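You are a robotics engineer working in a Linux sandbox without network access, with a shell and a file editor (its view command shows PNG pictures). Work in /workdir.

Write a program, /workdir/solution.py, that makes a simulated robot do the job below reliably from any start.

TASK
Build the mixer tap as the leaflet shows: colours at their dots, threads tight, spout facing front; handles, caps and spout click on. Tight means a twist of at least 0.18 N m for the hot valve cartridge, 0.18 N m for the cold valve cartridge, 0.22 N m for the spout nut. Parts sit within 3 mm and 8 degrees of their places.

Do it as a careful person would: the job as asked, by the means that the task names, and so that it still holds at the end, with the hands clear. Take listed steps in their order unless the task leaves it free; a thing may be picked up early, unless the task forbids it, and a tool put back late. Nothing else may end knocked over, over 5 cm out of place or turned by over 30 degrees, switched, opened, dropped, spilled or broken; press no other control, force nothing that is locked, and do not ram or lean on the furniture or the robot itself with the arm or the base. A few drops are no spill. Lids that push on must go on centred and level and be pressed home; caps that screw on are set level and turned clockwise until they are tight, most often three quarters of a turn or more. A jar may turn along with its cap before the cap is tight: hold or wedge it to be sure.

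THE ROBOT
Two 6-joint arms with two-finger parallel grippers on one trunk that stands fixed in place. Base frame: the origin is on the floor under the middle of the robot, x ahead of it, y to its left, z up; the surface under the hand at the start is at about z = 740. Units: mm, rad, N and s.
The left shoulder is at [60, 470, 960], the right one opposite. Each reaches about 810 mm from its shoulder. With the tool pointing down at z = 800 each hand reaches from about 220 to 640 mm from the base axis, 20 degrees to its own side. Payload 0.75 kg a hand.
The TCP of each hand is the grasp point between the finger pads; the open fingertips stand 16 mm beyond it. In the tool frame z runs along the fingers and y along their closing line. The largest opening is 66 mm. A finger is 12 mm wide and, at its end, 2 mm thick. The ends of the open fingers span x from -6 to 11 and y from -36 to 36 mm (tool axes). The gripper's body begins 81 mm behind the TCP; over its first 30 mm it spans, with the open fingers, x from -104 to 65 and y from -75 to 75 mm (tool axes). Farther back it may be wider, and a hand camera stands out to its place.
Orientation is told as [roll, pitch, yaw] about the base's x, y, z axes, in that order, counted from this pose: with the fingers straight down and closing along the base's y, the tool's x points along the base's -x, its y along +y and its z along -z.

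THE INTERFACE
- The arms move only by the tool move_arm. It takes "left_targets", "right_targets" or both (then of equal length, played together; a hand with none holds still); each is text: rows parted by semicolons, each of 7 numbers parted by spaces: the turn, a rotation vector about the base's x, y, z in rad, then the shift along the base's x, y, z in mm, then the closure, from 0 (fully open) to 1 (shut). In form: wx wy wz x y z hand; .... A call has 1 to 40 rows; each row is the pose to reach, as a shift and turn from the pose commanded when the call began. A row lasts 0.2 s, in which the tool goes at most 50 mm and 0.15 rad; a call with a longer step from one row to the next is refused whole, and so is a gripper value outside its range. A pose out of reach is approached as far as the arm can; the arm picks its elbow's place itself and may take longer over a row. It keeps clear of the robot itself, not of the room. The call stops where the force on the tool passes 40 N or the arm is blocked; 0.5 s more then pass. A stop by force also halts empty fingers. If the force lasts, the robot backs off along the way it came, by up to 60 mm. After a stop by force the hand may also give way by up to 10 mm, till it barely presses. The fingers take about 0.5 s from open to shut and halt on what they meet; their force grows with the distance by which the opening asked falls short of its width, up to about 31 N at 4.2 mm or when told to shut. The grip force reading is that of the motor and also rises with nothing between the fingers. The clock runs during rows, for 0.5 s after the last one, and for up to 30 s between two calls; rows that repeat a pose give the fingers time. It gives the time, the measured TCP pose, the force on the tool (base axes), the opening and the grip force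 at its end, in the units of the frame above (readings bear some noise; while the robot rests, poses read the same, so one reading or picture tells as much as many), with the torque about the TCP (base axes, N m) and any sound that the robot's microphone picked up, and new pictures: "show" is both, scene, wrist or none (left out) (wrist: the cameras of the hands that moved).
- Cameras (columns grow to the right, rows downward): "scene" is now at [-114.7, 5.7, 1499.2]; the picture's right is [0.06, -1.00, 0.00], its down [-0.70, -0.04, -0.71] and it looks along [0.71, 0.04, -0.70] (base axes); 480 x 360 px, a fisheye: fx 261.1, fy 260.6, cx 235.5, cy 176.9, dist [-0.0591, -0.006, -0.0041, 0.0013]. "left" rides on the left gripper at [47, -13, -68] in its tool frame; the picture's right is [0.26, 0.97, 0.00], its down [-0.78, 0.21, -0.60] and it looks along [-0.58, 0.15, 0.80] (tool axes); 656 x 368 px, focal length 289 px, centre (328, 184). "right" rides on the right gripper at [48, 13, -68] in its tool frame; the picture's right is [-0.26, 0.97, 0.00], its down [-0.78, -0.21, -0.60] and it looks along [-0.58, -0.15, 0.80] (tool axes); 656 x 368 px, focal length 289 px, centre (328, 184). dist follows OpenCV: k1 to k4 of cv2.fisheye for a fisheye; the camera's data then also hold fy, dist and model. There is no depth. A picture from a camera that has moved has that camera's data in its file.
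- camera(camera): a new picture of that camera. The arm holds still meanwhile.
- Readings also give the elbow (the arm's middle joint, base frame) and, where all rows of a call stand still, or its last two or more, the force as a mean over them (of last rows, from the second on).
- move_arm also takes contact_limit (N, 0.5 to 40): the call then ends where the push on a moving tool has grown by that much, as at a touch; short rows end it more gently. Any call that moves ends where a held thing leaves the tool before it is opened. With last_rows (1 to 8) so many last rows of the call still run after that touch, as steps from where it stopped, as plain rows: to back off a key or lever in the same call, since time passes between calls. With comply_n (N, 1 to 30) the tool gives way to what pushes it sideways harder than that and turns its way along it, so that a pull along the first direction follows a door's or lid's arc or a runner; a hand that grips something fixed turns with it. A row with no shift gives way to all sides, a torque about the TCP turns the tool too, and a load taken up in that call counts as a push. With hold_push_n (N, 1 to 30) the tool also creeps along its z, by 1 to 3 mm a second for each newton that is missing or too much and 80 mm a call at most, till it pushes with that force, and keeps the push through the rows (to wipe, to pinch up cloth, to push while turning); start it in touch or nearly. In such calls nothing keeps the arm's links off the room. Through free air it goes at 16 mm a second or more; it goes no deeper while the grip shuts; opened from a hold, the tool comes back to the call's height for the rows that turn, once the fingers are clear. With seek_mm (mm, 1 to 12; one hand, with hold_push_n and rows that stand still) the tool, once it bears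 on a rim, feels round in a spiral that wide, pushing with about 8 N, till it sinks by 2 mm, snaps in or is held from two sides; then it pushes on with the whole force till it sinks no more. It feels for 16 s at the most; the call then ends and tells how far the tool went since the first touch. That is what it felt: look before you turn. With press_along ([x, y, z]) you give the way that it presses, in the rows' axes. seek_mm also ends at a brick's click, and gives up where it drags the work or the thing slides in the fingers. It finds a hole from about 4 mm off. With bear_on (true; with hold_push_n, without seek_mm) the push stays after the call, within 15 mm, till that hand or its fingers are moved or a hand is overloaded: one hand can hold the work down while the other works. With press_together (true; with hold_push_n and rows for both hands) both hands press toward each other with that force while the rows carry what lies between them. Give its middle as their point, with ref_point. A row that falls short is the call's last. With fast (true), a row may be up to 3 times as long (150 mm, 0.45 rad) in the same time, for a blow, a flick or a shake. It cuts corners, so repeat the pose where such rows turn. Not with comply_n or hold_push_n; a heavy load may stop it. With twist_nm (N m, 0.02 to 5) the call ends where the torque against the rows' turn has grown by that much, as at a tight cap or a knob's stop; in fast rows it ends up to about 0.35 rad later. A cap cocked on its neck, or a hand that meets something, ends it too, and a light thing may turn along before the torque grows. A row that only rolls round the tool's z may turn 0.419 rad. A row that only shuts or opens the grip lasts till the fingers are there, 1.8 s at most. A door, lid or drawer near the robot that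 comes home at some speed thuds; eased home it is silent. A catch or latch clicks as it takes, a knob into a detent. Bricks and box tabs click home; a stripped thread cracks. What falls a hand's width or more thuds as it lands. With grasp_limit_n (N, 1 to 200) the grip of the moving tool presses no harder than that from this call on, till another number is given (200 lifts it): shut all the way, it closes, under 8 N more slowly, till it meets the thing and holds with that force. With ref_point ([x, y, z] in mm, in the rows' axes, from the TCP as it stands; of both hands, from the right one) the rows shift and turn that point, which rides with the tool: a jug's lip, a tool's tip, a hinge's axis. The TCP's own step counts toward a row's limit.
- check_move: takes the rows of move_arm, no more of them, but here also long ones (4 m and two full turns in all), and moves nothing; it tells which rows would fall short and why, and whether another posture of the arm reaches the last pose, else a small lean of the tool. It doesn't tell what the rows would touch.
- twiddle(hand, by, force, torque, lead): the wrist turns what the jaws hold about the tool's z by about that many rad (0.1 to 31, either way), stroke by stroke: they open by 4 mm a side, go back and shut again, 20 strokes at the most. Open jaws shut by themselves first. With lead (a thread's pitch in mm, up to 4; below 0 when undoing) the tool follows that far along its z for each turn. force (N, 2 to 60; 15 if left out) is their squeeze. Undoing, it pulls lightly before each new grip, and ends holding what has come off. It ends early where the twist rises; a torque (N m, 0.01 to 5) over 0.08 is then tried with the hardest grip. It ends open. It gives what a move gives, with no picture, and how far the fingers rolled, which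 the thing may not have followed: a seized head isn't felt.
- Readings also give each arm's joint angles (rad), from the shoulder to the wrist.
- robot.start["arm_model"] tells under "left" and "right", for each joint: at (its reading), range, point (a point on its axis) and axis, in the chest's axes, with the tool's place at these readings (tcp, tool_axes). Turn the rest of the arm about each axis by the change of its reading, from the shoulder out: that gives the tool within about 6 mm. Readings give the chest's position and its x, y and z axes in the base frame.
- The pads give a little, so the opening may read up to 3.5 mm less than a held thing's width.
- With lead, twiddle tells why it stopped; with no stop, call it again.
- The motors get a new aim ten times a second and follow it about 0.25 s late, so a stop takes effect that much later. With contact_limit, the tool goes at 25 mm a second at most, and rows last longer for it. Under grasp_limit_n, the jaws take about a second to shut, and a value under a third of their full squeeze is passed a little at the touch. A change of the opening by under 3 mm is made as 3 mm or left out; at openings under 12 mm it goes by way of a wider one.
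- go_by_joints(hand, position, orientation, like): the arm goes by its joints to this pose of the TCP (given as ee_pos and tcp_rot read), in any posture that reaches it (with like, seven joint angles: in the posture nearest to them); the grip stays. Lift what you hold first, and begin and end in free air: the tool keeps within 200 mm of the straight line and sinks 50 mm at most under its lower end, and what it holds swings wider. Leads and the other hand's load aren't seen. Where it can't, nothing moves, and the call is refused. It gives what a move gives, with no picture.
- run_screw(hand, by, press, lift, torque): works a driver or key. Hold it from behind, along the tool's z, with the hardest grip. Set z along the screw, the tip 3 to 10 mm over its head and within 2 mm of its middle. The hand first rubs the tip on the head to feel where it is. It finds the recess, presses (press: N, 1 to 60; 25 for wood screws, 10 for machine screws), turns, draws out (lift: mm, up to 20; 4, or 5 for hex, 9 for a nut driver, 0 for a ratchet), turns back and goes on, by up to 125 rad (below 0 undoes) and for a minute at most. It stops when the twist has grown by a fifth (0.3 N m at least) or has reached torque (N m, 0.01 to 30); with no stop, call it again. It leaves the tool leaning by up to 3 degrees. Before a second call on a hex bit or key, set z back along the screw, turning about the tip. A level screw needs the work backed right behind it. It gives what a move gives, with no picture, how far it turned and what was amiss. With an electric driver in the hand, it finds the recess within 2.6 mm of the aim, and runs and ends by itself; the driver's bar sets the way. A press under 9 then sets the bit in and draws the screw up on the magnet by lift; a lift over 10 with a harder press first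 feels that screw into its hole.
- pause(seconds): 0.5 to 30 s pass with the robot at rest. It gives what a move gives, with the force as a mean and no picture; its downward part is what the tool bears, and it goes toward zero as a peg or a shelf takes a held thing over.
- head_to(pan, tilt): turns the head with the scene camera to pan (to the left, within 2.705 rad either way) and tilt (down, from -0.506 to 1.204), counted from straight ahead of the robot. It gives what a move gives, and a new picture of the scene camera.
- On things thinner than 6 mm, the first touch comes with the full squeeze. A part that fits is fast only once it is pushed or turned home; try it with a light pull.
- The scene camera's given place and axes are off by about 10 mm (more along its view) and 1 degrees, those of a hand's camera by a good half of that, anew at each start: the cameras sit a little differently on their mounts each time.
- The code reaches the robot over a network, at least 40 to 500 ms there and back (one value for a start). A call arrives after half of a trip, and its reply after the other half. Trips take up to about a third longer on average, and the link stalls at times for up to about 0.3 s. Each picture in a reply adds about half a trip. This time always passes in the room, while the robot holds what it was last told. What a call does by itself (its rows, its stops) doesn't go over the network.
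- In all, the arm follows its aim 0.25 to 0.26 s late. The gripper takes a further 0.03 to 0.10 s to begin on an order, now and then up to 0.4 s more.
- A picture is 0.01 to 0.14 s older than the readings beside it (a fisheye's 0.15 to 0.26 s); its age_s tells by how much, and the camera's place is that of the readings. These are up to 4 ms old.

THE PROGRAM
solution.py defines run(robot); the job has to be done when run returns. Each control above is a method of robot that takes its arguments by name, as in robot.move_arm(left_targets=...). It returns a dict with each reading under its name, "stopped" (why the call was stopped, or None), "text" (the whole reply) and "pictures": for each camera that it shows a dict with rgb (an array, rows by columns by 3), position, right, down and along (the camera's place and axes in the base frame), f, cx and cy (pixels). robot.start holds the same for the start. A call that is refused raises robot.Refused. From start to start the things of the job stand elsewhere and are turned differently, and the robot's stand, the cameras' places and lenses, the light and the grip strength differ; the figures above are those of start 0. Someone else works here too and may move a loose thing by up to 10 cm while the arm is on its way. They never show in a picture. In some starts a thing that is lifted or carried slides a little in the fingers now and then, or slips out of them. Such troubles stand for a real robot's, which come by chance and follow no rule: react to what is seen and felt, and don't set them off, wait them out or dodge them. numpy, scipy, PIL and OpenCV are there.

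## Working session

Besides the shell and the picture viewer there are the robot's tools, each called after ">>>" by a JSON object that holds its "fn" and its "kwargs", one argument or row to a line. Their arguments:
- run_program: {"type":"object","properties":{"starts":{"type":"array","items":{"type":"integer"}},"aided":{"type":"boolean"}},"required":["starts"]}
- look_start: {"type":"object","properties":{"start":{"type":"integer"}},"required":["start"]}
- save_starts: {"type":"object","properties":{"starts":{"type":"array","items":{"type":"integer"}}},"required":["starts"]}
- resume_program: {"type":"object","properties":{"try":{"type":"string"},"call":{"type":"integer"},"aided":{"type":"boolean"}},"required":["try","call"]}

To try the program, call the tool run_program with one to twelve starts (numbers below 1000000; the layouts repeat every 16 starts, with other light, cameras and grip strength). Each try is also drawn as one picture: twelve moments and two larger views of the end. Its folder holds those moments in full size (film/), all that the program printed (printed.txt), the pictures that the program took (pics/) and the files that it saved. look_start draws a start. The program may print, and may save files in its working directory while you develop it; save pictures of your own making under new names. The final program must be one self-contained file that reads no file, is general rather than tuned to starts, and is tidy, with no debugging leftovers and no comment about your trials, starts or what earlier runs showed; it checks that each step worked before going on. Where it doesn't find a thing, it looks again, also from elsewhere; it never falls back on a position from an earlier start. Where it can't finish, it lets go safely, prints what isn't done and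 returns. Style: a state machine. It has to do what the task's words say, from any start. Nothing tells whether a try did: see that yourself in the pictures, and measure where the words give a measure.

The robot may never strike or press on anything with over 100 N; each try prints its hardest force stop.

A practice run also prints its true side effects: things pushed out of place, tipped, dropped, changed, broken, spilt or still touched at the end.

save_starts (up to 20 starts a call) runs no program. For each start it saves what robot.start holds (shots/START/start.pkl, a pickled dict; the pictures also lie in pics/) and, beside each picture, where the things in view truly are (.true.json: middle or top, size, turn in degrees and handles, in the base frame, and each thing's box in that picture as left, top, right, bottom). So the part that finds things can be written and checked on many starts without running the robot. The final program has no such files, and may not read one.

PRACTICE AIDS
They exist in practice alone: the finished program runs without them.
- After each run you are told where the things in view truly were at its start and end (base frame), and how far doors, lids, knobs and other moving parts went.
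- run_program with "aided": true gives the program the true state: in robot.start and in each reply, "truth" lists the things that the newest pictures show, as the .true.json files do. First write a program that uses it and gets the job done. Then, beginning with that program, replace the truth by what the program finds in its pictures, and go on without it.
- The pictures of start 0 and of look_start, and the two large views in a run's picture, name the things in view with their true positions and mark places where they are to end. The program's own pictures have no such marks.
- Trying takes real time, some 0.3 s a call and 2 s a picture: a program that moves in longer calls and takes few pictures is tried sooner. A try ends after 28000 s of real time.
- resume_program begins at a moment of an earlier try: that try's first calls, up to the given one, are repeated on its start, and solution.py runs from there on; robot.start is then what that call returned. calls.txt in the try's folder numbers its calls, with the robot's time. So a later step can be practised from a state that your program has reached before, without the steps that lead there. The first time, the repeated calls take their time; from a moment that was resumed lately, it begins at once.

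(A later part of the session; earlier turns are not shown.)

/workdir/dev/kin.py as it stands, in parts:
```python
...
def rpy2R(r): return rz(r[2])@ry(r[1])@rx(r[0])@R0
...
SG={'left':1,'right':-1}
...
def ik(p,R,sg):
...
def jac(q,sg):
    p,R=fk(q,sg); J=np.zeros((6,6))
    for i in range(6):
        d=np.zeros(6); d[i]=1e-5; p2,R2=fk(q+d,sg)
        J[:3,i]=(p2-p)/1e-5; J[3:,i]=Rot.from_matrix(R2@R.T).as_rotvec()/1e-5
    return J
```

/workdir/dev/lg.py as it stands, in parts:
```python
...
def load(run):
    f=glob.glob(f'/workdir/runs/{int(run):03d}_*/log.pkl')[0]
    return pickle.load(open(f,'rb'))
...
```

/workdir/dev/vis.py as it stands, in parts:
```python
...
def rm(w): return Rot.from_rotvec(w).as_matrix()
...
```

View /workdir/pics/m.png

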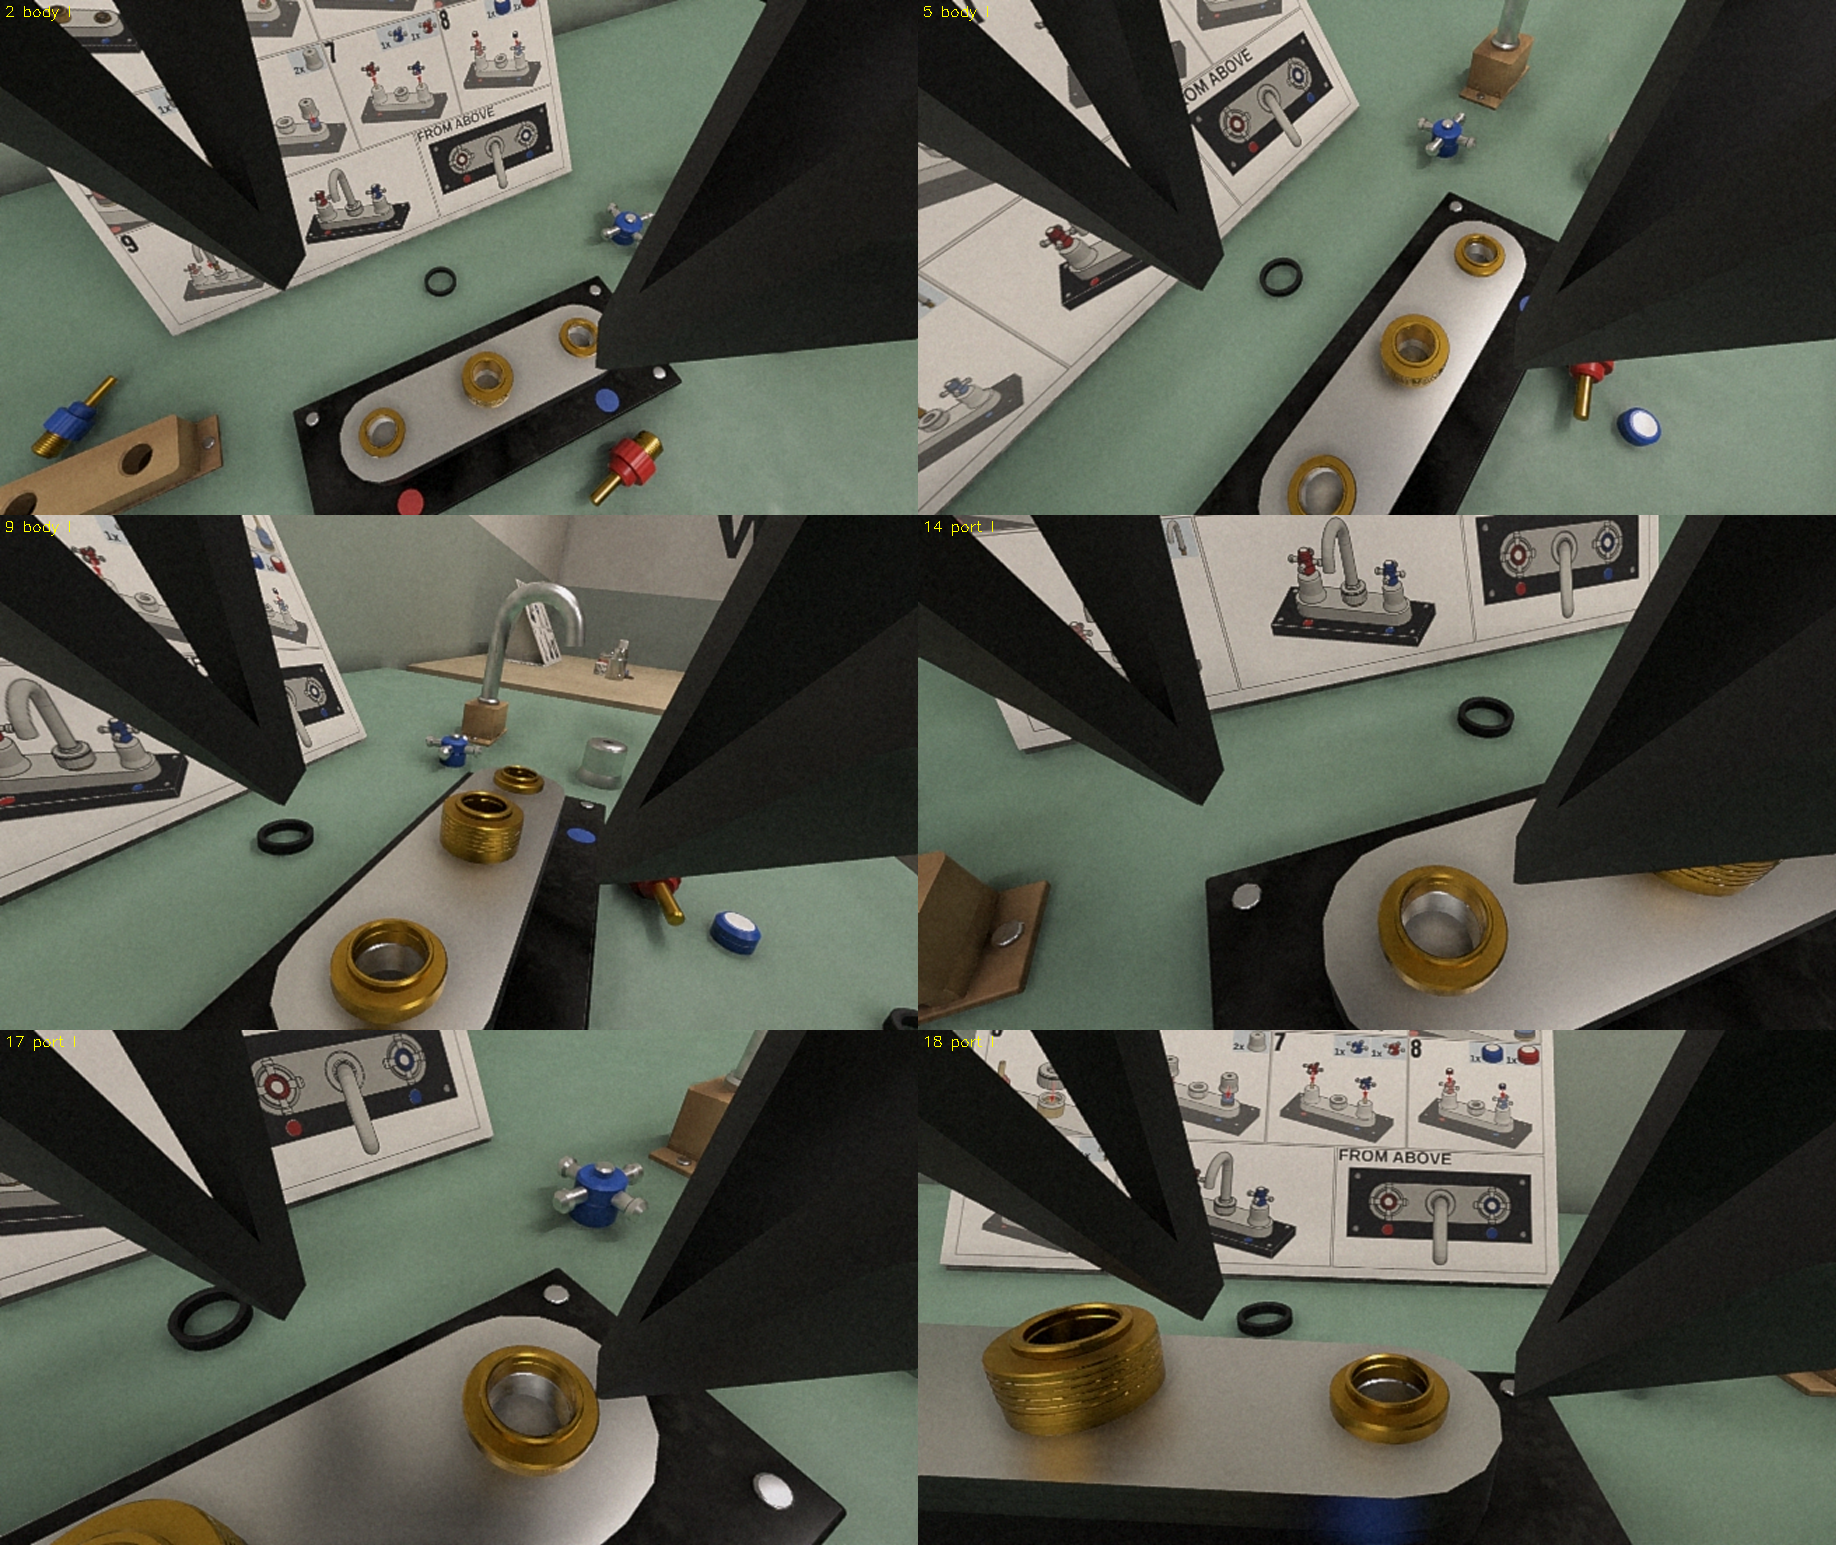

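```bash
cd /workdir/dev; cat > t12.py <<'E'
from dv import *
for run in (4,5):
    L=load(run);X=[];Y=[]
    for e in L:
        s=e['side'];d=e['d'];sg=SG[s]
        if s!='left': continue
        q=ik(d[s+'_ee_pos'],rpy2R(d[s+'_tcp_rot']),sg);c=ik(e['cp'],e['cR'],sg)
        if c is None: continue
        J=jac(q,sg);tau=J[:3].T@np.array(d[s+'_wrist_force'])/1000+J[3:].T@np.array(d[s+'_torque'])
        X.append((q,e['cp'],e['cR']));Y.append(tau)
    Y=np.array(Y)
    from scipy.optimize import least_squares
    def lag(x): return np.array([ik(cp+x[:3],cR@rm(x[3:6]),1)-q for q,cp,cR in X])
    def res(x): return ((Y+lag(x)*x[6:12]-x[12:18])/[.2,.2,.15,.06,.08,.02]).ravel()
    r=least_squares(res,np.r_[np.zeros(6),43,265,227,10,37,10,np.zeros(6)],loss='soft_l1',x_scale='jac')
    print(run,len(X),r.x,'\n',(r.fun.reshape(-1,6)*[.2,.2,.15,.06,.08,.02]).std(0))
    print(np.c_[lag(r.x)*1000,Y][:48:2])
print(L[-1]['d']['text'])
E
python3 t12.py
```

```text
4 43 [  8.52  -1.16  -3.19   0.02  -0.02  -0.03  -5.     4.92  37.74  -1.75 -19.61  -0.74   0.04  -0.53  -1.83  -0.02   0.29  -0.01] 
 [0.35 0.73 1.12 0.11 0.69 0.03]
[[-12.76  11.67  -5.44  12.03 -38.71  19.22  -0.08   0.02  -1.51  -0.11  -0.9    0.01]
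 [ -6.11  27.61 -27.55   6.12 -18.45  25.23  -0.28  -1.49  -1.13  -0.03  -0.14   0.  ]
 [-14.26  39.58 -63.16  13.29   8.47  15.84  -0.36   0.97   2.66  -0.19   1.76   0.03]
 [-13.35  39.81 -22.74  54.72 -26.61 -31.31  -0.05  -1.14  -0.93  -0.01  -0.22   0.  ]
 [ -8.81  38.77 -52.12  11.91  13.96  13.61   0.91   0.26   1.85  -0.22   0.98   0.03]
 [-10.9   19.63 -31.32  10.65 -21.86  13.44   0.42  -0.95  -1.51  -0.03  -0.65   0.03]
 [ -5.17  29.03 -44.49  -3.62 -16.17  25.09  -0.72   0.77   2.34  -0.04   1.54   0.02]
 [-10.56  35.58 -31.68 -11.72 -26.24  30.8    0.19  -1.89  -1.7   -0.21  -0.27   0.05]
 [-11.    26.16 -50.43  16.32  -4.88  12.9   -0.17   1.03   2.56  -0.02   1.94   0.02]
 [-14.89  45.11 -74.17  14.52  21.82  15.17   0.07  -0.42   0.92  -0.13   0.87   0.01]
 [  2.66  35.45 -30.04  12.06 -17.27  32.53   0.15  -0.81  -0.68   0.07   0.04  -0.01]
 [-12.13  52.3  -28.88  22.31 -28.85   2.82  -0.42  -0.87  -0.97  -0.1   -0.12   0.05]
 [ 17.65  69.53 -17.03  71.4  -30.49 -29.47   0.11  -0.47  -0.57   0.12   0.17  -0.04]
 [-12.75  32.59 -20.26  10.8  -22.47  13.42  -0.09  -0.72  -0.55   0.01   0.05   0.01]
 [ -7.83  38.05 -37.7   14.68 -11.01  14.18  -0.47  -0.9   -0.81  -0.13  -0.09   0.01]
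 [ -5.68  50.24 -24.04  44.1   -7.47 -15.78   0.11  -1.01  -0.66   0.11   0.13  -0.03]
 [-15.42  24.18 -28.42  10.97 -13.24  13.77   0.28  -0.93   0.09   0.1    0.59  -0.02]
 [-22.27  34.68 -30.43  16.92 -10.61   1.18  -0.44  -1.49  -1.18  -0.07  -0.15   0.03]
 [-26.55  46.55 -33.13  29.7   10.99 -19.63   0.04  -0.55  -0.27   0.04   0.16  -0.03]
 [ -2.14  33.16 -43.94  25.07   5.24  13.34  -0.16  -1.16  -1.46   0.16  -0.44  -0.04]
 [ -3.18  33.3  -53.56   6.28   2.04  35.26   0.1   -1.03  -0.47   0.12   0.22  -0.05]
 [ -4.33   2.88  -3.71   9.87 -25.33  25.82  -0.32   0.04  -1.7   -0.1   -1.27   0.03]]
5 60 [  8.94   0.16   9.79   0.01  -0.02   0.06  20.46  16.12 165.53  -0.26 -56.88   0.85  -0.21   0.04  -7.18   0.    -1.    -0.07] 
 [0.31 0.53 0.69 0.07 0.5  0.03]
[[-22.18 -12.16 -34.61  -3.11   9.06 -87.03  -0.09   0.13  -1.62  -0.1   -1.07   0.01]
 [-15.8   15.84 -42.78  -9.69  24.22 -66.52   0.05  -0.8   -0.88   0.04   0.07  -0.05]
 [-15.51  12.26 -44.03  -9.56  23.78 -72.35   0.2   -0.16   0.33   0.06   0.36   0.01]
 [-13.89   8.23 -42.9  -11.64  23.02 -68.11   0.17   0.15   0.65   0.01   0.29  -0.  ]
 [-12.11   6.69 -41.95  -6.6   14.41 -77.41  -0.1    0.8    2.43  -0.01   1.36  -0.02]
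 [ -8.2    4.25 -48.45 -13.35  23.15 -65.04  -0.2    0.22   0.72  -0.07   0.35  -0.02]
 [-15.29   9.47 -47.01   5.76  21.09 -90.84  -0.31  -0.91  -0.19  -0.07   0.12   0.02]
 [-14.48   8.62 -50.53   4.52  19.37 -85.81   0.29   0.63   2.37   0.16   1.22   0.  ]
 [-14.25  10.92 -51.75   4.23  18.34 -85.19  -0.54  -0.2    1.55  -0.07   1.02   0.  ]
 [-12.38   7.49 -48.06   3.27  18.32 -82.65   0.37  -0.36   0.49   0.08   0.41  -0.01]
 [ -9.42   2.71 -41.27   0.51  17.03 -81.35  -0.06  -1.05  -1.47  -0.02  -0.56   0.05]
 [ -7.51  -4.79 -40.09  -0.98  16.34 -79.12  -0.17  -0.56  -1.35  -0.06  -0.58   0.01]
 [ -7.98 -13.73 -40.16   1.35  14.02 -82.43  -0.29  -0.05  -1.54  -0.09  -0.83   0.04]
 [ -9.49 -12.4  -48.28  -0.22  17.17 -81.44  -0.13   1.3    1.32   0.07   0.45   0.03]
 [-11.7   -9.6  -43.41   0.33  13.43 -79.3    0.3    0.36   0.24   0.04   0.04  -0.03]
 [-11.89 -13.35 -36.49   3.34   9.3  -82.38   0.31   0.2   -0.62  -0.03  -0.37  -0.05]
 [-11.78 -17.91 -32.86   2.49   8.41 -81.64   0.84  -0.01  -1.53   0.11  -0.89  -0.01]
 [ -9.1  -19.38 -38.25   1.44  10.41 -77.03  -0.05   0.36  -0.76  -0.04  -0.47   0.01]
 [ -6.35 -14.71 -45.71   0.24  15.78 -76.67  -0.2    0.83   0.35  -0.05   0.    -0.01]
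 [ -6.94  -8.93 -50.52  -1.44  18.49 -77.82  -0.21   1.11   1.43   0.04   0.51   0.01]
 [ -6.49  -2.34 -54.88  -2.    21.77 -76.86  -0.4    0.78   1.58  -0.02   0.69  -0.01]
 [-11.26  -1.91 -45.97   1.1   15.53 -82.81   0.41   0.16   0.97   0.12   0.55  -0.01]
 [-12.23  -7.79 -40.36   1.76  15.66 -84.2    0.24   0.64   0.07   0.02  -0.16  -0.02]
 [-11.78 -10.79 -42.86   1.61  21.41 -82.32  -0.32   0.12  -0.03  -0.11  -0.1   -0.02]]
clock: 100.2
left_ee_pos: [471.7, 170.5, 846.8]
left_tcp_rot: [-0.005, -0.339, -0.344]
left_wrist_force: [1.2, 0.5, -1.3]
left_torque: [-0.08, -0.09, -0.03]
left_width: 66.0
left_gripper_force: 0.1
left_joint angles: [0.668, 0.487, 0.0, 1.655, -0.161, 0.684, 0.431]
left_elbow: [211.9, 349.9, 1197.0]
right_ee_pos: [329.5, -382.6, 1007.4]
right_tcp_rot: [0.021, -0.005, 0.199]
right_wrist_force: [-0.2, 0.2, 0.4]
right_torque: [0.01, 0.01, 0.01]
right_width: 66.0
right_gripper_force: 0.1
right_joint angles: [0.3, -0.236, 0.0, 2.004, 0.021, 1.368, 0.094]
right_elbow: [48.0, -474.1, 1266.1]
left joints allow a turn about the tool's z of: [3.491, -2.618]
chest position: [0.1, 0.0, 959.9]
chest axes: [[1.0, 0.0, 0.0], [0.0, 1.0, 0.0], [0.0, 0.0, 1.0]]
head pan, tilt: [0.323, 1.072]
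```

```bash
cd /workdir; python3 dev/lg.py 5 -t fing,grip -c 4 -s 0.7
```

```text
(no output)
```

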